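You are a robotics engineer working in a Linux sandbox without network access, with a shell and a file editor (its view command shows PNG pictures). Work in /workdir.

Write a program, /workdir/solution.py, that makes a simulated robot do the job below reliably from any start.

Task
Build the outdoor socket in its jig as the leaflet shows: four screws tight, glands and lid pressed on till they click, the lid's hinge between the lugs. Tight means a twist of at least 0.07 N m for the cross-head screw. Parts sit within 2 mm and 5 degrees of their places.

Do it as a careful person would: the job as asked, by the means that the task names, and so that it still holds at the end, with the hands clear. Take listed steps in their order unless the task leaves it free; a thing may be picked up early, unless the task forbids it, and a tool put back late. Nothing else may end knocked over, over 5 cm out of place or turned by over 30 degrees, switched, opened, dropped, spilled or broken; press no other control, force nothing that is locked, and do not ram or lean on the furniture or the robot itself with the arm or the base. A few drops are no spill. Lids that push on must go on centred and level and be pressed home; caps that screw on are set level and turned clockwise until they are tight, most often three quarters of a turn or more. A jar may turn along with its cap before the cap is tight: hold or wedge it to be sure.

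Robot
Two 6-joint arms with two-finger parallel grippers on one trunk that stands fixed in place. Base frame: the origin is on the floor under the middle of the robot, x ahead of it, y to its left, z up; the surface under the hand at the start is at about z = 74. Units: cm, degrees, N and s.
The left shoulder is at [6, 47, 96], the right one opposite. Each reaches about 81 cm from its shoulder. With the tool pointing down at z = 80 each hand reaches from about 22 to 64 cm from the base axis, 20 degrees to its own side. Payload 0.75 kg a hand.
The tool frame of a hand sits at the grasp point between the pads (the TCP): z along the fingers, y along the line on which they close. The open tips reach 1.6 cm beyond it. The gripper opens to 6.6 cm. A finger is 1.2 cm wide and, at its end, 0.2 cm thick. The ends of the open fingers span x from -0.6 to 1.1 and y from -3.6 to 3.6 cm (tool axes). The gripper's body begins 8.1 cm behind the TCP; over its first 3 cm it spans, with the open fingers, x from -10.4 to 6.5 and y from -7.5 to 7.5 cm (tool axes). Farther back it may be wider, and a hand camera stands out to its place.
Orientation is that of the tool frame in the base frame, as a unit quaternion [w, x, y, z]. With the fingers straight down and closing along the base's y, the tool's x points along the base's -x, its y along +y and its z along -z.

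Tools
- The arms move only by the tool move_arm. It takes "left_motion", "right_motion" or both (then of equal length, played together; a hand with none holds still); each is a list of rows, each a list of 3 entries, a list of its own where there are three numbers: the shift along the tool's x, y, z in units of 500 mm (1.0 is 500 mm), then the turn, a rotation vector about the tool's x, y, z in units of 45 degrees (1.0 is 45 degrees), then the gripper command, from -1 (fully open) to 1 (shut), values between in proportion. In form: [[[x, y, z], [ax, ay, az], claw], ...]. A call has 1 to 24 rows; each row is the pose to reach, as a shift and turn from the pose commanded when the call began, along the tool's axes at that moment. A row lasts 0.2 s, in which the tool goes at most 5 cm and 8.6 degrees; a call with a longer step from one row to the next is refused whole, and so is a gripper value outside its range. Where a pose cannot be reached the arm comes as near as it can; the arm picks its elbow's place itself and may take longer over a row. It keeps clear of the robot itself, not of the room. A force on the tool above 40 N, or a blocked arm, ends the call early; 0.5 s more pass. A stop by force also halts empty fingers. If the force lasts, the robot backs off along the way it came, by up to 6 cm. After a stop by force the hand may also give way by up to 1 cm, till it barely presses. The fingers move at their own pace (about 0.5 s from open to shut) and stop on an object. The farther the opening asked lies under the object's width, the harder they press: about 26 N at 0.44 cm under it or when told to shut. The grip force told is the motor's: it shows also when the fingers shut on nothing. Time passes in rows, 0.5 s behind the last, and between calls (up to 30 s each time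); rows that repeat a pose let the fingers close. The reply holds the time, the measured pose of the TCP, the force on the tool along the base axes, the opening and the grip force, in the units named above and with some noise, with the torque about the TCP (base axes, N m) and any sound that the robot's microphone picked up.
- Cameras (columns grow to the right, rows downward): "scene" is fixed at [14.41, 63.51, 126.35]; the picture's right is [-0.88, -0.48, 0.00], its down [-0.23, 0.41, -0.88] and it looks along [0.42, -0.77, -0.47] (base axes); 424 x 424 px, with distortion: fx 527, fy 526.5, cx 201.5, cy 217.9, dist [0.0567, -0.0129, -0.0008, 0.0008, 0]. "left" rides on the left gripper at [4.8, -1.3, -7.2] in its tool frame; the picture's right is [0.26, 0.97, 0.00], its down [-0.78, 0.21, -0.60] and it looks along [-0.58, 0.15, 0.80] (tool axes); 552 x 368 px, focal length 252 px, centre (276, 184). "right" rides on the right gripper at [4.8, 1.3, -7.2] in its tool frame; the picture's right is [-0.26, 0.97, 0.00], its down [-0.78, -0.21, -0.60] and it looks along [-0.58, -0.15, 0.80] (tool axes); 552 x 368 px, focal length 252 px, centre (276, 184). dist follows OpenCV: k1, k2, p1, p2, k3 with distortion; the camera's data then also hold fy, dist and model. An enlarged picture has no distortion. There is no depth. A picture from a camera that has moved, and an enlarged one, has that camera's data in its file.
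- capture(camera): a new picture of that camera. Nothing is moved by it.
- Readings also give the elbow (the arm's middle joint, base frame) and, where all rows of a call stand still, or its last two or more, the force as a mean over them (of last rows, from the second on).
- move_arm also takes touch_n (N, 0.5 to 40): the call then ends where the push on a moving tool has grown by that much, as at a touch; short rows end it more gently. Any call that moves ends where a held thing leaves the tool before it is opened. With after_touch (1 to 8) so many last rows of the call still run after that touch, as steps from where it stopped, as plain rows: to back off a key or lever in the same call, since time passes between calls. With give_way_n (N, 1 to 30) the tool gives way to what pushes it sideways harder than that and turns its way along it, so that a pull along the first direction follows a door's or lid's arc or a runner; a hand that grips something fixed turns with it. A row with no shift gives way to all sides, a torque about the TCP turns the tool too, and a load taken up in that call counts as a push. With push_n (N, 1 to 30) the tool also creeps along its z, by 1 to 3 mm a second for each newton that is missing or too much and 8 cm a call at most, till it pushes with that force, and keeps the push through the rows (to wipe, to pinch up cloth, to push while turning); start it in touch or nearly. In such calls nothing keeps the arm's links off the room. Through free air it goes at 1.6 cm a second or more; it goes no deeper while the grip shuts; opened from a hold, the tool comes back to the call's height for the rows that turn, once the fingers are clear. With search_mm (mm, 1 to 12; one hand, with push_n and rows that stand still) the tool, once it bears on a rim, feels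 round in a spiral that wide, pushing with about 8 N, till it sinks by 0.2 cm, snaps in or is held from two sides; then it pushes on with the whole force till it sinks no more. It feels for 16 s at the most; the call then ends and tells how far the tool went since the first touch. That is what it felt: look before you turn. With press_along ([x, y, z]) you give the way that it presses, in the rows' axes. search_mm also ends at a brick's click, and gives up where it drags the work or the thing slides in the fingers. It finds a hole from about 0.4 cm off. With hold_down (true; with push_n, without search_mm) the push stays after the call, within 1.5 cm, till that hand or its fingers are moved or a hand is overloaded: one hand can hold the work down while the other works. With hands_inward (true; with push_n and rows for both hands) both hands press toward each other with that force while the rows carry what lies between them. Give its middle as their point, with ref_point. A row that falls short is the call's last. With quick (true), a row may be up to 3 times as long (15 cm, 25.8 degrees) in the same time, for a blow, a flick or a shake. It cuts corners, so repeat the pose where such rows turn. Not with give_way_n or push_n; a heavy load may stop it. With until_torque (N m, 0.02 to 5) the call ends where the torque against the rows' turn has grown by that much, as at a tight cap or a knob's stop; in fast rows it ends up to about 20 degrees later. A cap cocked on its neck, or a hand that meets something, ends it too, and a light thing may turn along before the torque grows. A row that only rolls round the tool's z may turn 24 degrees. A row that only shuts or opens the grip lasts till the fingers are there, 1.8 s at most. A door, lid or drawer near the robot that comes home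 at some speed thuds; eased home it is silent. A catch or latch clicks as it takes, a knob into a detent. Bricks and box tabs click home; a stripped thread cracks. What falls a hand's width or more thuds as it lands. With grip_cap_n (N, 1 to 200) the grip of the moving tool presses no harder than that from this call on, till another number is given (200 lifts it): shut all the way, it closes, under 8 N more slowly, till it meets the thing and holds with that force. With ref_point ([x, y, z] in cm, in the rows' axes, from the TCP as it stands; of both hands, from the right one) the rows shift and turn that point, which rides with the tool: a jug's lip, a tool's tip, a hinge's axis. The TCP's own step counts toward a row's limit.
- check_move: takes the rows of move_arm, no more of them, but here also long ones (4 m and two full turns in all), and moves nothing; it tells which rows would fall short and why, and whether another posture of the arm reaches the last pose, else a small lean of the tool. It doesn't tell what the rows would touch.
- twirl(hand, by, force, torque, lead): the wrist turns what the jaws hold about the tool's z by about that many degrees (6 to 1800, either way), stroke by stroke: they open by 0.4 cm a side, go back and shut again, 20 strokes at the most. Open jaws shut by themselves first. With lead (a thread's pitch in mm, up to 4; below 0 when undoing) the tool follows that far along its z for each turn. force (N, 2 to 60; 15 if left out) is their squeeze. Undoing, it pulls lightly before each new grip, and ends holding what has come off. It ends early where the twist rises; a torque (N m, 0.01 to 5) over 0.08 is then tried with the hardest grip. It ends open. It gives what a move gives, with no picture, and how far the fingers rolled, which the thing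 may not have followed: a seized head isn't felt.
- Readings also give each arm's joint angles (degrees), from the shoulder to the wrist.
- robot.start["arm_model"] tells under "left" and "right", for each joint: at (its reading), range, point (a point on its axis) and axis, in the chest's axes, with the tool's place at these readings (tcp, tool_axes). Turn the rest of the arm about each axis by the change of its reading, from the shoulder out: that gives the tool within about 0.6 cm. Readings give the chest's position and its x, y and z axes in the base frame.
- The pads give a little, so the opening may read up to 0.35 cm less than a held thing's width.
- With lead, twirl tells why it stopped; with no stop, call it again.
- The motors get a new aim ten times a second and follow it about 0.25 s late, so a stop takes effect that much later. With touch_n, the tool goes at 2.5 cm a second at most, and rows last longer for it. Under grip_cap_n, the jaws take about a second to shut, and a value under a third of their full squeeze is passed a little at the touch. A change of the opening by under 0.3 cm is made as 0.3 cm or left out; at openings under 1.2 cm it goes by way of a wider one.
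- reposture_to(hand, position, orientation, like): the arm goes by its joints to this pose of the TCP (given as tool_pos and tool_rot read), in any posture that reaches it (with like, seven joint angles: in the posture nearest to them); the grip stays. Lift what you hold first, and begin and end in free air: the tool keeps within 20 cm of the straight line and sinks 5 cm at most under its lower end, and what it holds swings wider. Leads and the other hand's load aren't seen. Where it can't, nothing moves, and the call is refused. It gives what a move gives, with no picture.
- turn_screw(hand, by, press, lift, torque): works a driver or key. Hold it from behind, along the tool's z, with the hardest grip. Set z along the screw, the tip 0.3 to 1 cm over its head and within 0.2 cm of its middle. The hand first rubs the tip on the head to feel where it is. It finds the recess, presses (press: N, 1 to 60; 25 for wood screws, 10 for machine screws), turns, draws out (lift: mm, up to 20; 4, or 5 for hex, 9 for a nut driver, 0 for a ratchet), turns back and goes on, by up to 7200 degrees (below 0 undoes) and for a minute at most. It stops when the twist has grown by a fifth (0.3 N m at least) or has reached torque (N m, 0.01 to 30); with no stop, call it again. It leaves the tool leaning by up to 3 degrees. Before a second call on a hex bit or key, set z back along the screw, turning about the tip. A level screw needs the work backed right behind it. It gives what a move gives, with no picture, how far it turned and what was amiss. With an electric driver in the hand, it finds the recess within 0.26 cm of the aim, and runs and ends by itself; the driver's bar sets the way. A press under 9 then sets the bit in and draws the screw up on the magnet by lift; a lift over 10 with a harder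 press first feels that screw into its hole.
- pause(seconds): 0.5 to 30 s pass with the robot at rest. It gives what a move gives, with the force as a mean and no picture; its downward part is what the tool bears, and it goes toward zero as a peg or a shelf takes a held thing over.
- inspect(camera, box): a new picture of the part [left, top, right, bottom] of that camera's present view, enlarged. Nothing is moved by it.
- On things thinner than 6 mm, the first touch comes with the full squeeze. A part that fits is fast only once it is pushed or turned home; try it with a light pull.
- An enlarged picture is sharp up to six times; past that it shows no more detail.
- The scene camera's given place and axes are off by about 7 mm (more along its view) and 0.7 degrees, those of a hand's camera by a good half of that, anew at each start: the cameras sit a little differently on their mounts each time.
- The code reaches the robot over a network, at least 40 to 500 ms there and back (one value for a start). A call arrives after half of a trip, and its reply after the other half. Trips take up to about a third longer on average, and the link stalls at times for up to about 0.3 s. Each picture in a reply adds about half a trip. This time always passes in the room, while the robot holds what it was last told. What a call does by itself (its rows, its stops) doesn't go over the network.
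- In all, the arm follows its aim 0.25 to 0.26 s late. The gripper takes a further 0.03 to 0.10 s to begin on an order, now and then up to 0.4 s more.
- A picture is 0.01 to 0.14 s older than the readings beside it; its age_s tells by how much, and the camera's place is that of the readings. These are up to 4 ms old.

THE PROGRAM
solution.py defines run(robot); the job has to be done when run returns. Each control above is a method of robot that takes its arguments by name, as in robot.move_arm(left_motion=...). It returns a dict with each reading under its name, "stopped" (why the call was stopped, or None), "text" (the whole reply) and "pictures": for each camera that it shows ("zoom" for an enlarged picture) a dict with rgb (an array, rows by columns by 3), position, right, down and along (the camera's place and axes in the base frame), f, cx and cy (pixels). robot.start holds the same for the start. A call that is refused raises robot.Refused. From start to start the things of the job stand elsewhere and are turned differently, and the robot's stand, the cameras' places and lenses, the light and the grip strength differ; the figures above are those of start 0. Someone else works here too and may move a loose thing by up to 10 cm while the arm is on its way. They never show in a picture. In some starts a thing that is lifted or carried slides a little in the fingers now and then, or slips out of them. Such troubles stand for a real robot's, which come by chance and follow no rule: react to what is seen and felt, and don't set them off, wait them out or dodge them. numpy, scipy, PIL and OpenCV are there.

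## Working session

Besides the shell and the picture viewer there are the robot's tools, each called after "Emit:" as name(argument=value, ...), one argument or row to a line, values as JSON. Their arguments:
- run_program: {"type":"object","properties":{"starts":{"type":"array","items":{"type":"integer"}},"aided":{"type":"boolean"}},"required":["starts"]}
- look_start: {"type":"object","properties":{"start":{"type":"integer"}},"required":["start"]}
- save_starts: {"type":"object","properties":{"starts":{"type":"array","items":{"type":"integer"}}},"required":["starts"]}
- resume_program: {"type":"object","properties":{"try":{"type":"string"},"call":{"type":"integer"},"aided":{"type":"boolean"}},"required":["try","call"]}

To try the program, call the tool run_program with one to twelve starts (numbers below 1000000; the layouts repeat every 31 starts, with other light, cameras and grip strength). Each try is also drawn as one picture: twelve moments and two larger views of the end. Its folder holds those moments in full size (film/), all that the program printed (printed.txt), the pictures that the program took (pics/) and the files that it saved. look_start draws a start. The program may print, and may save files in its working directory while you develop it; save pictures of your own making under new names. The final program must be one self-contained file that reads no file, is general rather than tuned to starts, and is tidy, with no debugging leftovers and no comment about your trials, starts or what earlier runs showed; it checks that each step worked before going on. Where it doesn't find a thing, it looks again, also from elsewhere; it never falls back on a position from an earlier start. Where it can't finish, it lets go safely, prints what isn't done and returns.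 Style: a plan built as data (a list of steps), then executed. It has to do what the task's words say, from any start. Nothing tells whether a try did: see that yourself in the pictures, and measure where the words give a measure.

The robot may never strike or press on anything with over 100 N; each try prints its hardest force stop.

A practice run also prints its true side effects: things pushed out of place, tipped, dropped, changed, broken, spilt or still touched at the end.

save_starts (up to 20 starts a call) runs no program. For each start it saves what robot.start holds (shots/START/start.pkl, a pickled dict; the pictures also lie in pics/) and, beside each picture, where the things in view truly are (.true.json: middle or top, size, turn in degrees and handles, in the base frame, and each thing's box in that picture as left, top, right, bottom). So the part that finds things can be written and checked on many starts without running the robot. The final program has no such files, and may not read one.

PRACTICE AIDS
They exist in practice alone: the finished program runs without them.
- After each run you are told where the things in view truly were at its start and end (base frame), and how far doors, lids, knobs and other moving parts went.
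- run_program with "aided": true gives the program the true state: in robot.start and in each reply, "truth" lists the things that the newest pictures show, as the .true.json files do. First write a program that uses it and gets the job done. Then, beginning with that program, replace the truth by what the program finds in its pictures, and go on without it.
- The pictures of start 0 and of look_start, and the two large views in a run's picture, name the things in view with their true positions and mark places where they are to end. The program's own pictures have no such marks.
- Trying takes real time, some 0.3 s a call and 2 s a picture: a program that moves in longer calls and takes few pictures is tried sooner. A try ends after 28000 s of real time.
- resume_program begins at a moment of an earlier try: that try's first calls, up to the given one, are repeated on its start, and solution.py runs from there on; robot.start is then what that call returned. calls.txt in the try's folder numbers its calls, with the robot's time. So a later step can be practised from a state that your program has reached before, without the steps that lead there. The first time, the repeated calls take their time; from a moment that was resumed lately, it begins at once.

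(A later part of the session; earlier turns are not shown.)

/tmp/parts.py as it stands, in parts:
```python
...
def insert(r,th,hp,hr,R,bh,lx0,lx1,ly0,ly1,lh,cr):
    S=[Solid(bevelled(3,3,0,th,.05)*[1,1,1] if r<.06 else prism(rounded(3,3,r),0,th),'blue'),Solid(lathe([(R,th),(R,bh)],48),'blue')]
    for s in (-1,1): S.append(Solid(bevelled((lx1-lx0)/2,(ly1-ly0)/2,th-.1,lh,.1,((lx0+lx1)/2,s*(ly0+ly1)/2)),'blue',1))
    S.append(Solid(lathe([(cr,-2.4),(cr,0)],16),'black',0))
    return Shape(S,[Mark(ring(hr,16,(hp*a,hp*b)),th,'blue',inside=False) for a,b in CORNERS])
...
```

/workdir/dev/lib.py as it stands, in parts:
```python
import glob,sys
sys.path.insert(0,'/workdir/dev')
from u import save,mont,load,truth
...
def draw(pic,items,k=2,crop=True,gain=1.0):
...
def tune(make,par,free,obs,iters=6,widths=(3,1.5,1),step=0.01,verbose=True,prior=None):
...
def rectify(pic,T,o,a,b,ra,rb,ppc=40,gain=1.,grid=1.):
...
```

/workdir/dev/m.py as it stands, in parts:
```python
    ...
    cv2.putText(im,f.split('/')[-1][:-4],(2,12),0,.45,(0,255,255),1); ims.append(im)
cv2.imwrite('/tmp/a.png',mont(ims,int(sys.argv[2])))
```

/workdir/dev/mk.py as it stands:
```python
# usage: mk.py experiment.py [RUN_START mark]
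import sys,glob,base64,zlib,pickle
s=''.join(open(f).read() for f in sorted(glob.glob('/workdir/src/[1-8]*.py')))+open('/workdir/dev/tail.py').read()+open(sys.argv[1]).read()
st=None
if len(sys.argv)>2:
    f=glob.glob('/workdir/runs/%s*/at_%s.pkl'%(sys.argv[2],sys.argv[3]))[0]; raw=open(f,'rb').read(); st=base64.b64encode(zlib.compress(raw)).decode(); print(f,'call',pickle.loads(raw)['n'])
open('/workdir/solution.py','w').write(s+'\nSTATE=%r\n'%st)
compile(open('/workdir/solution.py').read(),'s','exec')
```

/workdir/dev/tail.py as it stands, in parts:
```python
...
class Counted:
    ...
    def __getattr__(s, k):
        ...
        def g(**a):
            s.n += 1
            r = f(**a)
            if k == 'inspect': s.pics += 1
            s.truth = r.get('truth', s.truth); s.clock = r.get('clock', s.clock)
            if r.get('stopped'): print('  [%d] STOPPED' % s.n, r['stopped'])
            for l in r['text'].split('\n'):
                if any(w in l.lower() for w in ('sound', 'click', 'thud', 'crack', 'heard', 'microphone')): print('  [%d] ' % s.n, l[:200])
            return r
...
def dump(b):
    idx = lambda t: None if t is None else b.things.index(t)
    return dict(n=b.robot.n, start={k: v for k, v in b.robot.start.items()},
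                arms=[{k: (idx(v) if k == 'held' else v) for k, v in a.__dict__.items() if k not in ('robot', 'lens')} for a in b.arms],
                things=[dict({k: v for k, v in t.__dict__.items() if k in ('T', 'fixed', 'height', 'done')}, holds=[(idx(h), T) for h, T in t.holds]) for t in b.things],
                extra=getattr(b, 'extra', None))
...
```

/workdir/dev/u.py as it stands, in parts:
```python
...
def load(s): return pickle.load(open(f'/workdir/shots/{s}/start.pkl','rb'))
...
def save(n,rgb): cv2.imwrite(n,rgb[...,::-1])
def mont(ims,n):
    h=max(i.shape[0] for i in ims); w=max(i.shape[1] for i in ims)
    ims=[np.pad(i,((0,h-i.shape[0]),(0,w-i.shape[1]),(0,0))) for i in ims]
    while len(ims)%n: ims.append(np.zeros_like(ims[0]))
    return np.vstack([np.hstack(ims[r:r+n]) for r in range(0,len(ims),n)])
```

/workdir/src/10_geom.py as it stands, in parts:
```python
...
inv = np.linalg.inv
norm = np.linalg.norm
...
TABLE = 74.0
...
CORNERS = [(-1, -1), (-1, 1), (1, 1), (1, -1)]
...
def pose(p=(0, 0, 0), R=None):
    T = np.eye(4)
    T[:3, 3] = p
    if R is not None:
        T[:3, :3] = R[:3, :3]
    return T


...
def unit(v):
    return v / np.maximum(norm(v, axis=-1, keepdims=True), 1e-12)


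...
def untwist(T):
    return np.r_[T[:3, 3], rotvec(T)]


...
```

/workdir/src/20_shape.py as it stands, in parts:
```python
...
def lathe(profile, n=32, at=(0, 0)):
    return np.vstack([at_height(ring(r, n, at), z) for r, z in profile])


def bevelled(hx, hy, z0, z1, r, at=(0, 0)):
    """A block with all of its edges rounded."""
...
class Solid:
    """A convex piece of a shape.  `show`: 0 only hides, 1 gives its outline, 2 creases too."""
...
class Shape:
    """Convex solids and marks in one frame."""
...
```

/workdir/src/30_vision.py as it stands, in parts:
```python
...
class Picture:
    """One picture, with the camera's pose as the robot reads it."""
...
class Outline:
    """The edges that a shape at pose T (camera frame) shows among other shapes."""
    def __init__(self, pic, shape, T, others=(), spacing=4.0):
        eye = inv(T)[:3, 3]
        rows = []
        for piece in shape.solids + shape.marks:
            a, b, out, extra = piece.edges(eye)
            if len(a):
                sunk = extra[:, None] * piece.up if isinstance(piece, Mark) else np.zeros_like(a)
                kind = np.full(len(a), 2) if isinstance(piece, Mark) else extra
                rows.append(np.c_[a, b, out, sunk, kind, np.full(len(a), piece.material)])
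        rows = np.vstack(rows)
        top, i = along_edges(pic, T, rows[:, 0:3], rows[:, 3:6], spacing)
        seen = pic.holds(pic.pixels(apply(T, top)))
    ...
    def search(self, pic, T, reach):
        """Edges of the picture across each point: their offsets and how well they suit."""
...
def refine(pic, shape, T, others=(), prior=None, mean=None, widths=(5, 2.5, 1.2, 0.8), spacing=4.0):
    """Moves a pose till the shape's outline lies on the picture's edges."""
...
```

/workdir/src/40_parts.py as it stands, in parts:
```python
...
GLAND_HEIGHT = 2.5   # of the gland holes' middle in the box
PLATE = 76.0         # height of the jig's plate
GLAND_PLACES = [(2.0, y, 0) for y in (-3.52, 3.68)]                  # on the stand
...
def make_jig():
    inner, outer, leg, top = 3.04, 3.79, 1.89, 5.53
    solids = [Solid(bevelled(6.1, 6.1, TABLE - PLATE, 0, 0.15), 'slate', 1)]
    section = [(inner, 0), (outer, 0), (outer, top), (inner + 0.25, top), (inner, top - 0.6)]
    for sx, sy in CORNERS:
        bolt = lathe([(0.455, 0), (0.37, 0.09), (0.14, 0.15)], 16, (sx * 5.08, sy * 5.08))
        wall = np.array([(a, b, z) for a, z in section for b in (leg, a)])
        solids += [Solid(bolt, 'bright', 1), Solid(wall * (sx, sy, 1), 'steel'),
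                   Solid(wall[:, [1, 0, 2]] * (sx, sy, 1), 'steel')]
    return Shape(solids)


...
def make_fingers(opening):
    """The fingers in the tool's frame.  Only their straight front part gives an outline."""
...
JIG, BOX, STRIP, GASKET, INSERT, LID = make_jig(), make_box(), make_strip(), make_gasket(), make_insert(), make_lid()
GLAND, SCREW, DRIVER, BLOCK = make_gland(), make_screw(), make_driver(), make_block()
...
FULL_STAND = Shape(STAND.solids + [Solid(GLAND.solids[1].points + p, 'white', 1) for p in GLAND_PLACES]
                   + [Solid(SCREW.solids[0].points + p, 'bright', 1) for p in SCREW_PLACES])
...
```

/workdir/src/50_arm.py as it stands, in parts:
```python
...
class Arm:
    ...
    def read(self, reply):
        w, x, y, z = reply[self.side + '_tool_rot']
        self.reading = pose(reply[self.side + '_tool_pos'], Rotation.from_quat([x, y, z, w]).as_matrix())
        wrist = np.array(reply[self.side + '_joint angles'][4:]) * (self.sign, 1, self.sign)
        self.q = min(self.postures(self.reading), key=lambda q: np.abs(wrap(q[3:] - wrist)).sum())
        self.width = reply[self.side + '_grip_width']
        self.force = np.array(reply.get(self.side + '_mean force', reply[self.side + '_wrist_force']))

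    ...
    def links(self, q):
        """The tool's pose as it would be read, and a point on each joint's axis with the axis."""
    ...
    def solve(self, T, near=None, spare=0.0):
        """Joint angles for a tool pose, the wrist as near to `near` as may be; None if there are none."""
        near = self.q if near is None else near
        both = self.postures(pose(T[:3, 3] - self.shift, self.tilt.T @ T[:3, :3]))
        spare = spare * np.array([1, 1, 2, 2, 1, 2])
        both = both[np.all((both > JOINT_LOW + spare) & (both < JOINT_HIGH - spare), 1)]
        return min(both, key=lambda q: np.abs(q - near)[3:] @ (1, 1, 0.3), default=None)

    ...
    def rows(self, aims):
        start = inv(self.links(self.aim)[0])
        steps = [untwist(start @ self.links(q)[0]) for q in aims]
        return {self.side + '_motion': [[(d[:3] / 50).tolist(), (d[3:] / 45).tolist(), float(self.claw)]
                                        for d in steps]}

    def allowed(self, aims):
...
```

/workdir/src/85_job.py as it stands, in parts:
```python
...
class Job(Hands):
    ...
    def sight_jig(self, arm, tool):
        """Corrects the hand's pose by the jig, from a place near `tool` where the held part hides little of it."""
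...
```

Emit:
run_program(
  starts=[0],
  aided=true,
)

```text
start 0: the program ran to its end; ended at 77 s after 66 calls; force stops 0; side effects: os box is still touched; picture: runs/017_start0/film.png
truly, at the start (base frame, cm): large socket box middle [32.4, -10.4, 76.5], turned 174.0 degrees; terminal strip middle [47.1, 7.4, 74.7], turned 89.0 degrees; large gasket middle [38.7, 15.2, 75.4], turned -66.0 degrees; large socket insert middle [61.3, -7.1, 76.2], turned -1.0 degrees; large cable gland middle [45.4, -25.1, 75.5], turned 67.0 degrees; large cable gland middle [42.5, -31.7, 75.5], turned 67.0 degrees; cross-head screw middle [42.2, -21.8, 75.2], turned 67.0 degrees; cross-head screw middle [40.8, -25.1, 75.2], turned 67.0 degrees; cross-head screw middle [39.4, -28.4, 75.2], turned 67.0 degrees; cross-head screw middle [37.9, -31.7, 75.2], turned 67.0 degrees; large socket lid middle [54.3, 13.6, 74.6], turned -57.0 degrees; gasket rest middle [38.7, 15.2, 74.6], turned -66.0 degrees; electric cross screwdriver middle [60.5, -20.0, 89.9], turned -97.0 degrees; cross screwdriver middle [59.6, -28.3, 84.1], turned -97.0 degrees; screw stand middle [42.1, -27.7, 74.6], turned -113.0 degrees; way bar (green end pushed in: it drives in; red: o middle [60.0, -19.9, 84.8], slid to 0.5 (shut -0.5, open 0.5)
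truly, at the end (base frame, cm): large socket box middle [32.4, -10.3, 79.5], turned 174.0 degrees; terminal strip middle [47.1, 7.4, 74.7], turned 89.0 degrees; large gasket middle [38.7, 15.2, 75.4], turned -66.0 degrees; large socket insert middle [61.3, -7.1, 76.2], turned -1.0 degrees; large cable gland middle [45.4, -25.1, 75.5], turned 67.0 degrees; cross-head screw middle [42.2, -21.8, 75.2], turned 67.0 degrees; cross-head screw middle [39.4, -28.4, 75.2], turned 67.0 degrees; cross-head screw middle [37.9, -31.7, 75.2], turned 67.0 degrees; large socket lid middle [54.3, 13.6, 74.6], turned -57.0 degrees; screw stand middle [42.1, -27.7, 74.6], turned -113.0 degrees; gasket rest middle [38.7, 15.2, 74.6], turned -66.0 degrees; electric cross screwdriver shaft middle [60.6, -20.0, 79.5], turned to -0.0 degrees (shut 0.0, open 360.0); electric cross screwdriver middle [60.5, -20.0, 89.9], turned -97.0 degrees; tool block middle [60.1, -24.2, 77.5], turned -97.0 degrees; cross screwdriver middle [59.6, -28.3, 84.1], turned -97.0 degrees; spring clip middle [45.4, 47.8, 77.7], turned -90.0 degrees
truly, parts that move: way bar (green end pushed in: it drives in; red: o slides from -5 (shut) to 5 (open) mm: 5 at the start, 5 to 5 on the way, 5 at the end; electric cross screwdriver shaft turns from 0 (shut) to 360 (open) degrees: -0 at the start, -0 to -0 on the way, -0 at the end
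2 -1.4  0.2]
  [8 p4] r sees electric driver 0.90 n232 reach 1.0 d [-0.39  0.09  0.11] [0.2 0.7 1.1]
  [9 p5] r sees box 0.96 n758 reach 1.0 d [-0.06 -0.08  0.11] [-0.2  0.2 -0.2]
  [10 p6] r sees insert 0.89 n548 reach 1.0 d [ 0.11 -0.11 -0.18] [ 0.2 -0.4 -1.8]
  [11 p7] r sees gasket 0.93 n529 reach 1.0 d [-0.04 -0.1  -0.01] [-0.1  0.8 10.2]
  [12 p8] r sees terminal strip 0.22 n228 reach 1.0 d [-3.4  -0.76  3.14] [-0.   0.2  4.2]
  [13 p9] r sees terminal strip 0.23 n220 reach 1.0 d [ 0.2  -0.35 -0.58] [ 0.5  0.1 -3.4]
  [17 p11] r sees jig 0.68 n423 reach 3.0 d [-0.44  0.09 -0.37] [0.  0.2 0.2]
  [18 p12] r sees terminal strip 0.94 n295 reach 1.0 d [-0.71 -1.01  1.16] [-0.5  3.3  4.8]
  [22 p14] l sees jig 0.92 n122 reach 3.9 d [ 0.65  0.26 -0.31] [ 1.  -1.6 -1. ]
  [23 p15] l sees lid 0.88 n204 reach 1.0 d [-0.09 -0.03  0.07] [-3.1  0.4  0.9]
MARK survey call 23 clock 21.4
jig [50.58 -5.27 76.  ] 0
stand [ 41.61 -28.    75.3 ] -23
electric driver [ 60.22 -20.12  74.6 ] -8
box [ 32.64 -10.63  74.  ] 84
insert [61.53 -7.56 76.9 ] 89
lid [54.25 14.52 74.  ] 34
gasket [38.93 14.95 75.3 ] 114
terminal strip [47.44  7.38 74.  ] 89
  [26 p16] r sees stand 0.91 n341 reach 2.4 d [ 0.4   1.03 -0.48] [2.3 1.4 1.1]
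  [27 p17] r sees right gland 0.49 n270 reach 0.4 d [-0.31 -0.06  0.17] [ 0.  -0.3 -0. ]
  [30 p18] r sees stand 0.91 n156 reach 1.9 d [-0.02 -0.44  0.19] [-0.9 -0.4 -0.3]
  [31 p19] r sees left gland 0.49 n279 reach 0.4 d [-0.07 -0.06  0.03] [0.2 0.  0. ]
the right arm does not reach where it should
  [35 p20] r sees stand 0.80 n285 reach 2.1 d [ 0.72 -0.53  0.39] [-3.1 -2.5 -0.1]
  [36 p21] r sees screw 1 1.00 n110 reach 0.4 d [ 0.   -0.03 -0.17] [ 0.  0. -0.]
  [40 p22] r sees stand 0.91 n325 reach 2.3 d [-0.49  0.96 -0.41] [3.9 2.4 0.5]
  [41 p23] r sees screw 2 0.56 n132 reach 0.4 d [ 0.56  0.12 -0.54] [-0.   0.2  0. ]
[41] plan ('box', 'right', 15, 'F', array([50.58, -5.27]), 0, True)
  [46 p24] r sees box 0.98 n472 reach 3.3 d [ 0.33 -0.31  0.07] [-1.5 -0.6  1. ]
  [48 p25] r sees box 0.93 n763 reach 0.4 d [ 0.04 -0.03 -0.01] [-0. -0. -0.]
  [50 p26] r sees box 0.93 n796 reach 0.2 d [-0.01  0.04  0.01] [-0.  0. -0.]
[51] settle (array([ 0.03,  0.12, -0.04]), array([-0.12, -0.08, -0.09]))
  [55 p27] r sees box 0.82 n822 reach 0.3 d [ 0.15 -0.02 -0.03] [-0.1  0.1 -0.1]
[55] pick (True, 5.93, array([-0.11, -0.  ,  0.03,  0.05, -0.24, -0.23]))
MARK boxheld call 55 clock 71.0
TROUBLE there is no free way for the right arm
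MARK end call 66 clock 75.4
```

```bash
cd /workdir; export OMP_NUM_THREADS=1 OPENBLAS_NUM_THREADS=1; cat >> dev/lib.py <<'E'
def rundir(run): return glob.glob(f'/workdir/runs/{run}*')[0]
def zoom(run,p):
    f=sorted(glob.glob(rundir(run)+'/pics/*_zoom.png'))[p-1]
    d=json.load(open(f[:-3]+'json')); d['rgb']=cv2.imread(f)[...,::-1].copy(); return Picture(d)
SH={'jig':'JIG','stand':'STAND','electric driver':'DRIVER','box':'BOX','insert':'INSERT','lid':'LID','gasket':'GASKET','terminal strip':'STRIP','right gland':'GLAND','left gland':'GLAND','tool block':'BLOCK','gasket rest':'REST'}
def shape_of(n): return make_fingers(n) if not isinstance(n,str) else SCREW if 'screw' in n else globals()[SH[n]]
def log(run): return {e['p']:e for e in pickle.load(open(rundir(run)+'/log.pkl','rb'))}
def ob(run,p):
    e=log(run)[p]; return [zoom(run,p),e['T'],[(shape_of(n),T) for n,T in e['others']]]
E
cat > dev/v.py <<'E'
# usage: v.py RUN ncol scale p.. (suffix r = raw)
import sys; sys.path.insert(0,'/workdir/dev')
from lib import *
run=sys.argv[1]; L=log(run); ims=[]; k=float(sys.argv[3])
for a in sys.argv[4:]:
    p=int(a.rstrip('r')); pic=zoom(run,p)
    if a.endswith('r') or p not in L: im=pic.rgb.copy()
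    else:
        o=ob(run,p); sh=FULL_STAND if L[p]['name']=='stand' else shape_of(L[p]['name'])
        im=pic.rgb.copy(); O=Outline(pic,sh,o[1],o[2],4.0)
        if len(O.P):
            u,n,off,w=O.search(pic,o[1],3); g=(w*np.exp(-.5*(off/1.2)**2)).max(1)
            for q,v,sg in zip(u,g,O.signed):
                x,y=np.round(q).astype(int); im[max(y,0):y+2,max(x,0):x+2]=((0,255,0) if sg else (0,255,255)) if v>.3 else ((255,0,0) if sg else (255,0,255))
    if k!=1: im=cv2.resize(im,None,fx=k,fy=k,interpolation=cv2.INTER_AREA if k<1 else cv2.INTER_CUBIC)
    cv2.putText(im,a,(2,12),0,.45,(255,255,0),1); ims.append(im)
save('/tmp/a.png',mont(ims,int(sys.argv[2])))
E
python3 dev/v.py 017 3 1 17r 19r 21r 23 27 20; tail -12 runs/017_start0/calls.txt
```

```text
55 71.1 s inspect
56 71.4 s check_move
57 75.4 s move_arm
58 75.6 s check_move
59 75.7 s check_move
60 75.8 s check_move
61 76.0 s check_move
62 76.1 s check_move
63 76.3 s check_move
64 76.4 s check_move
65 76.6 s check_move
66 76.7 s check_move
```

View /tmp/a.png

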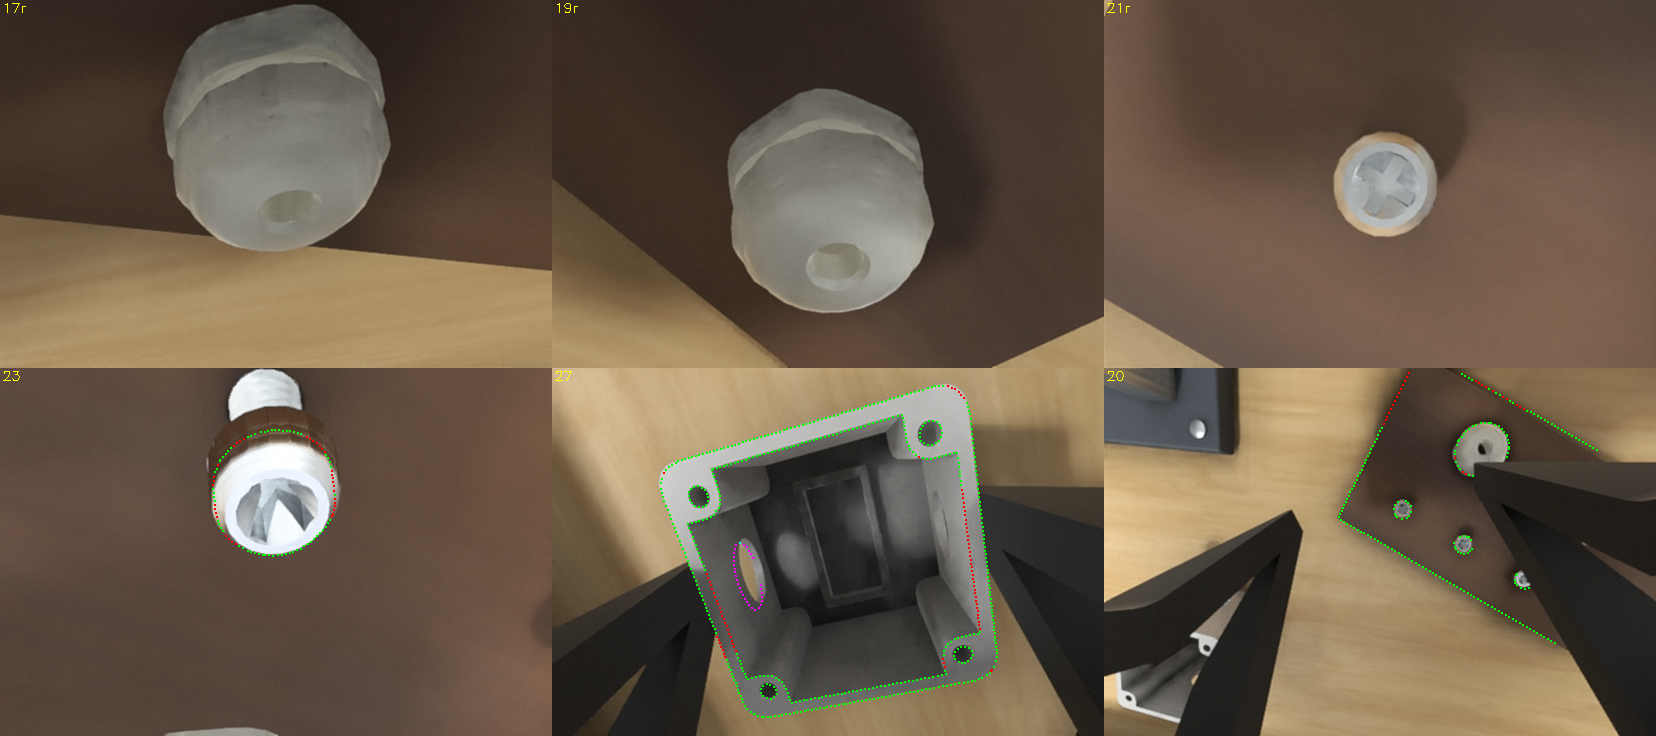

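```bash
cd /workdir; export OMP_NUM_THREADS=1 OPENBLAS_NUM_THREADS=1; python3 - <<'E'
def sub(f,a,b,n=1):
    s=open(f).read(); assert s.count(a)>=1,(f,a); open(f,'w').write(s.replace(a,b) if n==0 else s.replace(a,b,n))
sub('/workdir/dev/tail.py',"            if r.get('stopped')","            if k == 'check_move' and 'short' in r['text']: print('  [%d] CHECK' % s.n, r['text'][:400])\n            if r.get('stopped')")
E
cat > dev/e3.py <<'E'
def experiment(b):
    arm=b.right; part=b.box; seat=b.jig.T
    tool=lambda h: seat@pose(Z*h)@inv(arm.grip)
    print(arm.q, arm.solve(tool(7)))
    b.sight_jig(arm,tool(part.lift))
E
python3 dev/mk.py dev/e3.py 017 boxheld
```

```text
/workdir/runs/017_start0/at_boxheld.pkl call 55
```

Emit:
resume_program(
  try="017_start0",
  call=55,
  aided=true,
)

```text
start 0: the program ran to its end; ended at 77 s after 11 calls; force stops 0; side effects: os box is still touched; picture: runs/018_start0/film.png
truly, at the start (base frame, cm): large socket box middle [32.4, -10.4, 76.5], turned 174.0 degrees; terminal strip middle [47.1, 7.4, 74.7], turned 89.0 degrees; large gasket middle [38.7, 15.2, 75.4], turned -66.0 degrees; large socket insert middle [61.3, -7.1, 76.2], turned -1.0 degrees; large cable gland middle [45.4, -25.1, 75.5], turned 67.0 degrees; large cable gland middle [42.5, -31.7, 75.5], turned 67.0 degrees; cross-head screw middle [42.2, -21.8, 75.2], turned 67.0 degrees; cross-head screw middle [40.8, -25.1, 75.2], turned 67.0 degrees; cross-head screw middle [39.4, -28.4, 75.2], turned 67.0 degrees; cross-head screw middle [37.9, -31.7, 75.2], turned 67.0 degrees; large socket lid middle [54.3, 13.6, 74.6], turned -57.0 degrees; gasket rest middle [38.7, 15.2, 74.6], turned -66.0 degrees; electric cross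 screwdriver middle [60.5, -20.0, 89.9], turned -97.0 degrees; cross screwdriver middle [59.6, -28.3, 84.1], turned -97.0 degrees; screw stand middle [42.1, -27.7, 74.6], turned -113.0 degrees; way bar (green end pushed in: it drives in; red: o middle [60.0, -19.9, 84.8], slid to 0.5 (shut -0.5, open 0.5)
truly, at the end (base frame, cm): large socket box middle [32.4, -10.3, 79.6], turned 174.0 degrees; terminal strip middle [47.1, 7.4, 74.7], turned 89.0 degrees; large gasket middle [38.7, 15.2, 75.4], turned -66.0 degrees; large socket insert middle [61.3, -7.1, 76.2], turned -1.0 degrees; large cable gland middle [45.4, -25.1, 75.5], turned 67.0 degrees; cross-head screw middle [42.2, -21.8, 75.2], turned 67.0 degrees; cross-head screw middle [39.4, -28.4, 75.2], turned 67.0 degrees; cross-head screw middle [37.9, -31.7, 75.2], turned 67.0 degrees; large socket lid middle [54.3, 13.6, 74.6], turned -57.0 degrees; screw stand middle [42.1, -27.7, 74.6], turned -113.0 degrees; gasket rest middle [38.7, 15.2, 74.6], turned -66.0 degrees; electric cross screwdriver shaft middle [60.6, -20.0, 79.5], turned to -0.0 degrees (shut 0.0, open 360.0); electric cross screwdriver middle [60.5, -20.0, 89.9], turned -97.0 degrees; tool block middle [60.1, -24.2, 77.5], turned -97.0 degrees; cross screwdriver middle [59.6, -28.3, 84.1], turned -97.0 degrees; spring clip middle [45.4, 47.8, 77.7], turned -90.0 degrees
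truly, parts that move: way bar (green end pushed in: it drives in; red: o slides from -5 (shut) to 5 (open) mm: 5 at the start, 5 to 5 on the way, 5 at the end; electric cross screwdriver shaft turns from 0 (shut) to 360 (open) degrees: -0 at the start, -0 to -0 on the way, -0 at the end
[ 50.51 -53.79  93.57  11.42  40.44 136.85] [  47.42  -25.02   27.87  -12.4    78.76 -131.86]
  [58] CHECK right hand would fall short: row 9, 10, 11, 12, 13, 14 (row 9: joint 6 at its end (1 is at the shoulder); short by 0.5 cm and 137.0 degrees; another posture of the arm reaches the last pose)
  [59] CHECK right hand would fall short: row 10, 11, 12, 13, 14, 15 (row 10: joint 6 at its end (1 is at the shoulder); short by 0.5 cm and 125.0 degrees; another posture of the arm reaches the last pose)
  [60] CHECK right hand would fall short: row 10, 11, 12, 13, 14, 15 (row 10: joint 6 at its end (1 is at the shoulder); short by 0.4 cm and 136.0 degrees; another posture of the arm reaches the last pose)
  [61] CHECK right hand would fall short: row 8, 9, 10, 11, 12, 13 (row 8: joint 6 at its end (1 is at the shoulder); short by 0.6 cm and 133.0 degrees; another posture of the arm reaches the last pose)
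  [62] CHECK right hand would fall short: row 9, 10, 11, 12, 13 (row 9: joint 6 at its end (1 is at the shoulder); short by 0.6 cm and 126.0 degrees; another posture of the arm reaches the last pose)
  [63] CHECK right hand would fall short: row 9, 10, 11, 12, 13 (row 9: joint 6 at its end (1 is at the shoulder); short by 0.7 cm and 137.0 degrees; another posture of the arm reaches the last pose)
  [64] CHECK right hand would fall short: row 8, 9, 10, 11, 12, 13 (row 8: joint 6 at its end (1 is at the shoulder); short by 0.9 cm and 131.0 degrees; another posture of the arm reaches the last pose)
  [65] CHECK right hand would fall short: row 8, 9, 10, 11, 12, 13 (row 8: joint 6 at its end (1 is at the shoulder); short by 0.6 cm and 133.0 degrees; another posture of the arm reaches the last pose)
  [66] CHECK right hand would fall short: row 9, 10, 11, 12, 13 (row 9: joint 6 at its end (1 is at the shoulder); short by 0.7 cm and 127.0 degrees; another posture of the arm reaches the last pose)
TROUBLE there is no free way for the right arm
MARK end call 66 clock 75.5
```

```bash
cd /workdir; export OMP_NUM_THREADS=1 OPENBLAS_NUM_THREADS=1; python3 - <<'E'
def sub(f,a,b,n=1):
    s=open(f).read(); assert s.count(a)>=1,(f,a); open(f,'w').write(s.replace(a,b) if n==0 else s.replace(a,b,n))
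sub('/workdir/src/50_arm.py',"""        steps = [untwist(start @ self.links(q)[0]) for q in aims]
""","""        steps = [untwist(start @ self.links(q)[0]) for q in aims]
        for last, d in zip(steps, steps[1:]):
            d[3:] = min(d[3:], d[3:] - 360 * unit(d[3:]), key=lambda turn: norm(turn - last[3:]))
""")
E
python3 - <<'E'
s=open('/workdir/dev/e2.py').read()
i=s.index("    tool=lambda")
open('/workdir/dev/e3.py','w').write("def experiment(b):\n    arm=b.right; part=b.box; seat=b.jig.T\n"+s[i:])
E
python3 dev/mk.py dev/e3.py 017 boxheld
```

```text
/workdir/runs/017_start0/at_boxheld.pkl call 55
```

Emit:
resume_program(
  try="017_start0",
  call=55,
  aided=true,
)

```text
start 0: the program ran to its end; ended at 137 s after 36 calls; force stops 0; side effects: none; picture: runs/019_start0/film.png
truly, at the start (base frame, cm): large socket box middle [32.4, -10.4, 76.5], turned 174.0 degrees; terminal strip middle [47.1, 7.4, 74.7], turned 89.0 degrees; large gasket middle [38.7, 15.2, 75.4], turned -66.0 degrees; large socket insert middle [61.3, -7.1, 76.2], turned -1.0 degrees; large cable gland middle [45.4, -25.1, 75.5], turned 67.0 degrees; large cable gland middle [42.5, -31.7, 75.5], turned 67.0 degrees; cross-head screw middle [42.2, -21.8, 75.2], turned 67.0 degrees; cross-head screw middle [40.8, -25.1, 75.2], turned 67.0 degrees; cross-head screw middle [39.4, -28.4, 75.2], turned 67.0 degrees; cross-head screw middle [37.9, -31.7, 75.2], turned 67.0 degrees; large socket lid middle [54.3, 13.6, 74.6], turned -57.0 degrees; gasket rest middle [38.7, 15.2, 74.6], turned -66.0 degrees; electric cross screwdriver middle [60.5, -20.0, 89.9], turned -97.0 degrees; cross screwdriver middle [59.6, -28.3, 84.1], turned -97.0 degrees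; screw stand middle [42.1, -27.7, 74.6], turned -113.0 degrees; way bar (green end pushed in: it drives in; red: o middle [60.0, -19.9, 84.8], slid to 0.5 (shut -0.5, open 0.5)
truly, at the end (base frame, cm): large socket box middle [50.4, -4.9, 77.9], turned 90.0 degrees; terminal strip middle [47.1, 7.4, 74.7], turned 89.0 degrees; large gasket middle [38.7, 15.2, 75.4], turned -66.0 degrees; large socket insert middle [61.3, -7.1, 76.2], turned -1.0 degrees; large cable gland middle [45.4, -25.1, 75.5], turned 67.0 degrees; large cable gland middle [42.5, -31.7, 75.5], turned 67.0 degrees; cross-head screw middle [40.8, -25.1, 75.2], turned 67.0 degrees; cross-head screw middle [39.4, -28.4, 75.2], turned 67.0 degrees; large socket lid middle [54.3, 13.6, 74.6], turned -57.0 degrees; electric cross screwdriver middle [60.5, -20.0, 89.9], turned -97.0 degrees; tool block middle [60.1, -24.2, 77.5], turned -97.0 degrees; gasket rest middle [38.7, 15.2, 74.6], turned -66.0 degrees; screw stand middle [42.1, -27.7, 74.6], turned -113.0 degrees; outdoor socket leaflet middle [79.2, -4.0, 87.3], turned -84.0 degrees; spring clip middle [45.4, 47.8, 77.7], turned -90.0 degrees; pillar thumb nut middle [45.4, 52.2, 76.7], turned 90.0 degrees
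truly, parts that move: way bar (green end pushed in: it drives in; red: o slides from -5 (shut) to 5 (open) mm: 5 at the start, 5 to 5 on the way, 5 at the end; electric cross screwdriver shaft turns from 0 (shut) to 360 (open) degrees: -0 at the start, -0 to -0 on the way, -0 at the end
  [62 p1] r sees jig 0.68 n557 reach 2.9 d [ 0.45 -0.23 -0.21] [-0.3  0.2 -0.1]
  [64 p2] r sees box 0.62 n836 reach 0.2 d [ 0.1  -0.14  0.01] [0.2 0.3 0.1]
  [65 p3] r sees jig 0.69 n186 reach 2.3 d [ 0.33  0.06 -0.22] [ 0.2 -2.3 -0.3]
  TRUTH large socket box [50.4, -5.0, 85.2] yaw -180.0 tilt 1
[69] settle (array([0.05, 0.04, 0.08]), array([ 0.1 ,  0.01, -0.03]))
  [70 p4] r sees jig 0.58 n173 reach 0.6 d [-0.02  0.01 -0.04] [-0.  -0.1 -0.1]
  TRUTH large socket box [50.4, -5.1, 84.0] yaw -180.0 tilt 2
[74] settle (array([-0.01, -0.02, -0.15]), array([-0.24, -0.04,  0.13]))
MARK boxover call 74 clock 113.5
5.2 [-0.    0.07 -0.2 ] [0.1  0.08 0.17] [-0.13 -0.02  0.36]
4.6 [ 0.01  0.08 -0.01] [-0.02  0.08  0.16] [-0.53 -0.66  0.01]
4 [0.01 0.08 0.06] [-0.14  0.07  0.26] [ 0.22 -0.61  0.08]
3 [0.02 0.08 0.  ] [-0.14  0.07  0.26] [-0.28 -0.3   0.04]
2 [0.02 0.04 0.11] [-0.03 -0.15  0.27] [1.08 0.67 0.78]
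1 [0.05 0.12 0.23] [ 0.32 -0.27  0.31] [ 0.65 -0.26  3.65]
0.5 [0.08 0.04 0.18] [-0.14 -0.15  0.26] [-2.11 -3.17  1.1 ]
   descend left 0.53 short 0.66 [0.08 0.05 0.66] [0. 0. 0.]
   descend left 0.38 short 0.64 [0.08 0.06 0.64] [-0.8 -0.1  0.2]
   descend left 0.23 short 0.54 [0.08 0.12 0.54] [-1.2 -0.2  0.4]
  [86 p5] r sees box 0.67 n840 reach 0.2 d [ 0.03 -0.13  0.04] [0.1 0.8 0. ]
  [87 p6] r sees jig 0.86 n569 reach 0.4 d [ 0.04 -0.03  0.15] [0.1 2.  0.4]
  [90 p7] r sees jig 0.79 n787 reach 0.4 d [0.02 0.02 0.01] [-0.   0.  -0.1]
  [91 p8] r sees box 0.76 n776 reach 0.1 d [-0.02  0.04 -0.18] [-0.  -0.1  0.2]
  TRUTH large socket box [50.4, -4.9, 77.9] yaw -180.0 tilt 0
MARK box call 91 clock 136.0
MARK end call 91 clock 136.0
```

```bash
cd /workdir; export OMP_NUM_THREADS=1 OPENBLAS_NUM_THREADS=1; python3 dev/v.py 019 3 1 1 3 4 6 7 8
```

```text
(no output)
```

View /tmp/a.png

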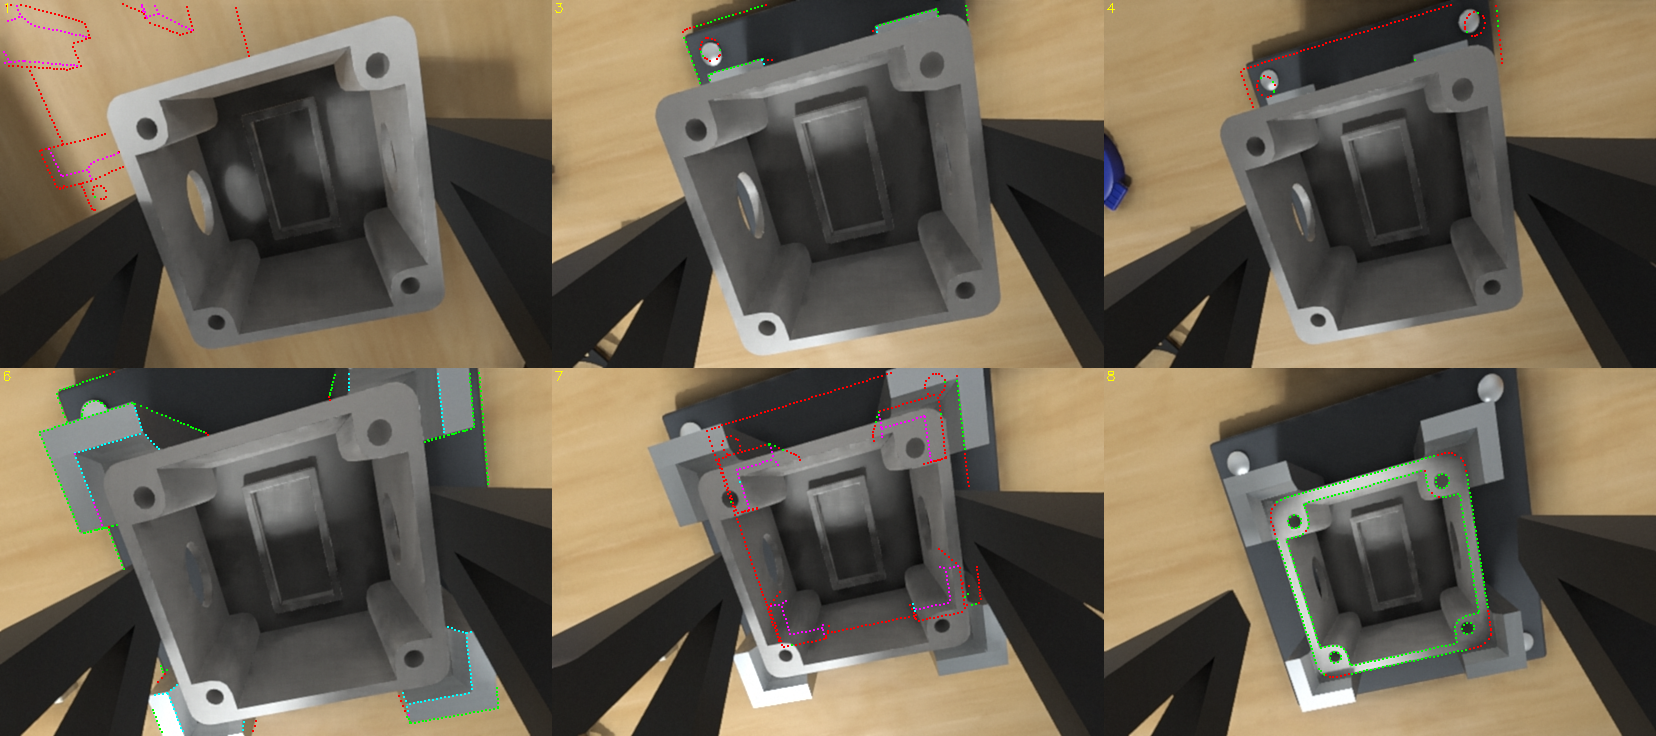

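```bash
cd /workdir; export OMP_NUM_THREADS=1 OPENBLAS_NUM_THREADS=1; ls runs/019_start0/pics | grep png | tr '\n' ' '; python3 - <<'E'
s=open('/workdir/dev/lib.py').read()
s=s.replace("""    f=sorted(glob.glob(rundir(run)+'/pics/*_zoom.png'))[p-1]""","""    f=[f for f in sorted(glob.glob(rundir(run)+'/pics/*_zoom.png'),key=lambda f:int(f.split('/')[-1].split('_')[0])) if '/000_' not in f][p-1]""")
open('/workdir/dev/lib.py','w').write(s)
E
python3 dev/v.py 019 2 1.3 1 7; cp /tmp/a.png /tmp/b.png;  python3 dev/v.py 017 2 1.3 2 11; python3 -c "
import cv2,numpy as np
cv2.imwrite('/tmp/a.png',np.vstack([cv2.imread('/tmp/b.png'),cv2.imread('/tmp/a.png')]))"
```

```text
068_zoom.png 077_zoom.png 079_zoom.png 080_zoom.png 087_zoom.png 106_zoom.png 107_zoom.png 111_zoom.png 112_zoom.png 
```

```bash
cd /workdir; export OMP_NUM_THREADS=1 OPENBLAS_NUM_THREADS=1; python3 - <<'E'
s=open('/workdir/dev/lib.py').read()
s=s.replace("""if '/000_' not in f][p-1]""","""if '/000_' not in f]
    n=pickle.load(open(rundir(run)+'/at_end.pkl','rb')).get('pics') or max(log(run))
    f=f[len(f)-n+p-1]""")
open('/workdir/dev/lib.py','w').write(s)
s=open('/workdir/dev/tail.py').read()
s=s.replace("return dict(n=b.robot.n,","return dict(n=b.robot.n, pics=b.robot.pics,")
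open('/workdir/dev/tail.py','w').write(s)
E
python3 dev/v.py 019 2 1.3 1 7; cp /tmp/a.png /tmp/b.png;  python3 dev/v.py 017 2 1.3 2 11; python3 -c "
import cv2,numpy as np
cv2.imwrite('/tmp/a.png',np.vstack([cv2.imread('/tmp/b.png'),cv2.imread('/tmp/a.png')]))"
```

```text
(no output)
```

View /tmp/a.png

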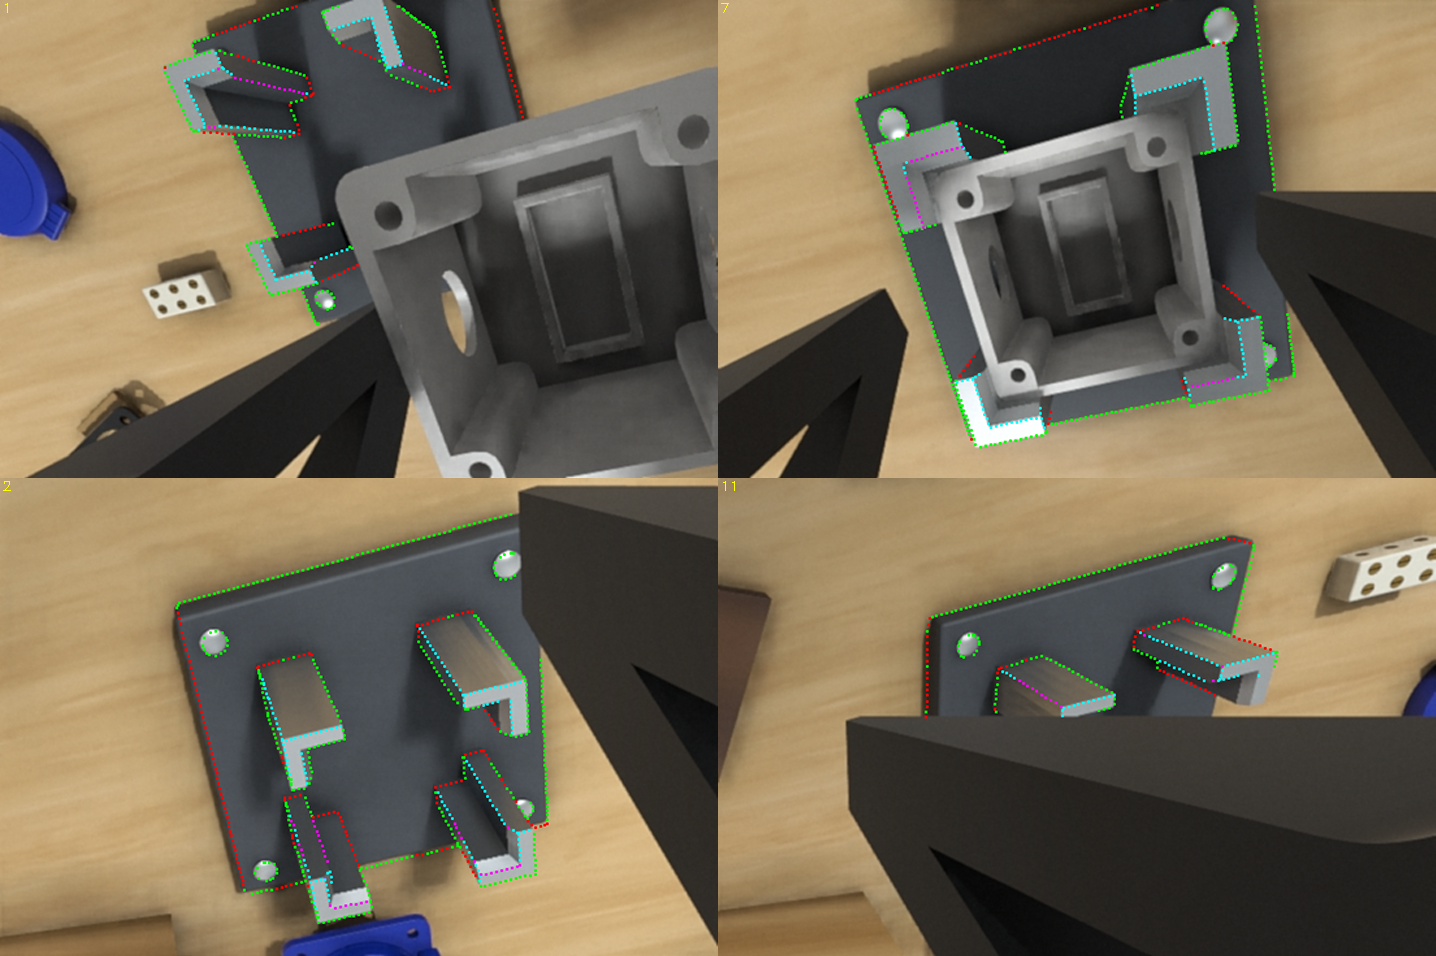

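```bash
cd /workdir; export OMP_NUM_THREADS=1 OPENBLAS_NUM_THREADS=1; cat > /tmp/t1.py <<'E'
import sys; sys.path.insert(0,'/workdir/dev')
from lib import *
def mk(half,thick,inner,outer,leg,top,ch,cd,b,br,bev=0.15):
    solids = [Solid(bevelled(half, half, -thick, 0, bev), 'slate', 1)]
    section = [(inner, 0), (outer, 0), (outer, top), (inner + ch, top), (inner, top - cd)]
    for sx, sy in CORNERS:
        bolt = lathe([(br, 0), (br*.81, 0.09), (0.14, 0.15)], 16, (sx * b, sy * b))
        wall = np.array([(a, b_, z) for a, z in section for b_ in (leg, a)])
        solids += [Solid(bolt, 'bright', 1), Solid(wall * (sx, sy, 1), 'steel'), Solid(wall[:, [1, 0, 2]] * (sx, sy, 1), 'steel')]
    return Shape(solids)
par=dict(half=6.1,thick=1.4,inner=3.04,outer=3.79,leg=1.89,top=5.6,ch=.25,cd=.6,b=5.08,br=.455)
obs=[ob('017',2),ob('017',11),ob('019',1),ob('019',6),ob('019',7)]
o8=ob('019',8); Tb=o8[1]; obs.append([o8[0],Tb@pose(Z*.18),[o8[2][0],(BOX,Tb)]])
par=tune(mk,par,[k for k in par if k!='half'],obs,iters=9,widths=(4,2.5,1.5))
print(untwist(inv(obs[-1][1])@Tb), 'cam in jig',inv(obs[-1][1])[:3,3])
f=refine(obs[4][0],BOX,obs[4][1],[obs[4][2][0],(mk(**par),obs[4][1])],widths=(6,3,1.5,1)); print(f.score,untwist(inv(obs[4][1])@f.T), inv(obs[4][1])[:3,3])
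save('/tmp/a.png',mont([draw(o[0],[(mk(**par),o[1])]+o[2],k=1.5,crop=False,gain=1.3) for o in (obs[0],obs[2],obs[3],obs[5])],2))
E
python3 /tmp/t1.py
```

```text
{'half': 6.1, 'thick': 1.643, 'inner': 3.045, 'outer': 3.79, 'leg': 1.888, 'top': 5.555, 'ch': 0.235, 'cd': 0.517, 'b': 5.092, 'br': 0.462} 
 sd [0.015 0.002 0.002 0.001 0.005 0.003 0.008 0.003 0.002] 
 scores [0.75 0.71 0.69 0.88 0.8  0.87]
[-0.011  0.043 -0.164 -0.011 -0.164  0.159] cam in jig [ 1.822 -0.852 17.502]
0.8114726396228812 [-0.029  0.048 -0.177  0.044  0.051  0.181] [ 1.824 -0.847 17.477]Traceback (most recent call last):
  File "/tmp/t1.py", line 17, in <module>
    save('/tmp/a.png',mont([draw(o[0],[(mk(**par),o[1])]+o[2],k=1.5,crop=False,gain=1.3) for o in (obs[0],obs[2],obs[3],obs[5])],2))
                            ~~~~^^^^^^^^^^^^^^^^^^^^^^^^^^^^^^^^^^^^^^^^^^^^^^^^^^^^^^^^
  File "/workdir/dev/lib.py", line 15, in draw
    o=Outline(pic,sh,T,[x for j,x in enumerate(items) if j!=i],3.0)
  File "/workdir/src/30_vision.py", line 67, in __init__
    rows = np.vstack(rows)
    return _nx.concatenate(arrs, 0, dtype=dtype, casting=casting)
           ~~~~~~~~~~~~~~~^^^^^^^^^^^^^^^^^^^^^^^^^^^^^^^^^^^^^^^
ValueError: need at least one array to concatenate
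```

```bash
cd /workdir; export OMP_NUM_THREADS=1 OPENBLAS_NUM_THREADS=1; python3 - <<'E'
def sub(f,a,b,n=1):
    s=open(f).read(); assert s.count(a)>=1,(f,a); open(f,'w').write(s.replace(a,b) if n==0 else s.replace(a,b,n))
sub('/workdir/src/30_vision.py',"        rows = []\n        for piece","        rows = [np.zeros((0, 14))]\n        for piece")
f='/workdir/src/40_parts.py'
sub(f,"PLATE = 76.0 ","PLATE = 75.4 ")
sub(f,"3.04, 3.79, 1.89, 5.53","3.075, 3.83, 1.905, 5.61")
sub(f,"bevelled(6.1, 6.1, TABLE - PLATE, 0, 0.15)","bevelled(6.16, 6.16, TABLE - PLATE - 0.1, 0, 0.15)")
sub(f,"(inner + 0.25, top), (inner, top - 0.6)","(inner + 0.24, top), (inner, top - 0.52)")
sub(f,"[(0.455, 0), (0.37, 0.09), (0.14, 0.15)], 16, (sx * 5.08, sy * 5.08)","[(0.465, 0), (0.38, 0.09), (0.14, 0.15)], 16, (sx * 5.14, sy * 5.14)")
E
cat > /tmp/t2.py <<'E'
import sys; sys.path.insert(0,'/workdir/dev')
from lib import *
a=ob('017',27); b=ob('019',2); c=ob('019',8)
ims=[]
for o in (a,b):
    for s in (-1,1):
        ims.append(rectify(o[0],o[1],(0,s*2.705,0),X,Z,(-2,2),(0.5,4.5),70,1.6,.5))
for o in (a,b,c):
    ims.append(rectify(o[0],o[1],(0,0,0.56),X,Y,(-2.7,2.7),(-2,2),70,2.2,.5))
g1=ob('017',17); g2=ob('017',19)
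save('/tmp/a.png',np.vstack([np.pad(np.hstack(ims[:4]),((0,0),(0,14),(0,0))),np.hstack(ims[4:])]))
for o in (a,b,c): print(inv(o[1])[:3,3])
E
python3 /tmp/t2.py
```

```text
Traceback (most recent call last):
  File "/tmp/t2.py", line 11, in <module>
    save('/tmp/a.png',np.vstack([np.pad(np.hstack(ims[:4]),((0,0),(0,14),(0,0))),np.hstack(ims[4:])]))
                      ~~~~~~~~~^^^^^^^^^^^^^^^^^^^^^^^^^^^^^^^^^^^^^^^^^^^^^^^^^^^^^^^^^^^^^^^^^^^^^^
ValueError: all the input array dimensions except for the concatenation axis must match exactly, but along dimension 1, the array at index 0 has size 1134 and the array at index 1 has size 1137
```

```bash
cd /workdir; export OMP_NUM_THREADS=1 OPENBLAS_NUM_THREADS=1; sed -i "s/^save(.*/save('\/tmp\/a.png',mont([np.hstack(ims[:4]),np.hstack(ims[4:])],1))/" /tmp/t2.py; python3 /tmp/t2.py
```

```text
[ 2.16  -0.969 13.059]
[ 2.149 -0.946 13.068]
[ 1.881 -0.904 17.66 ]
```

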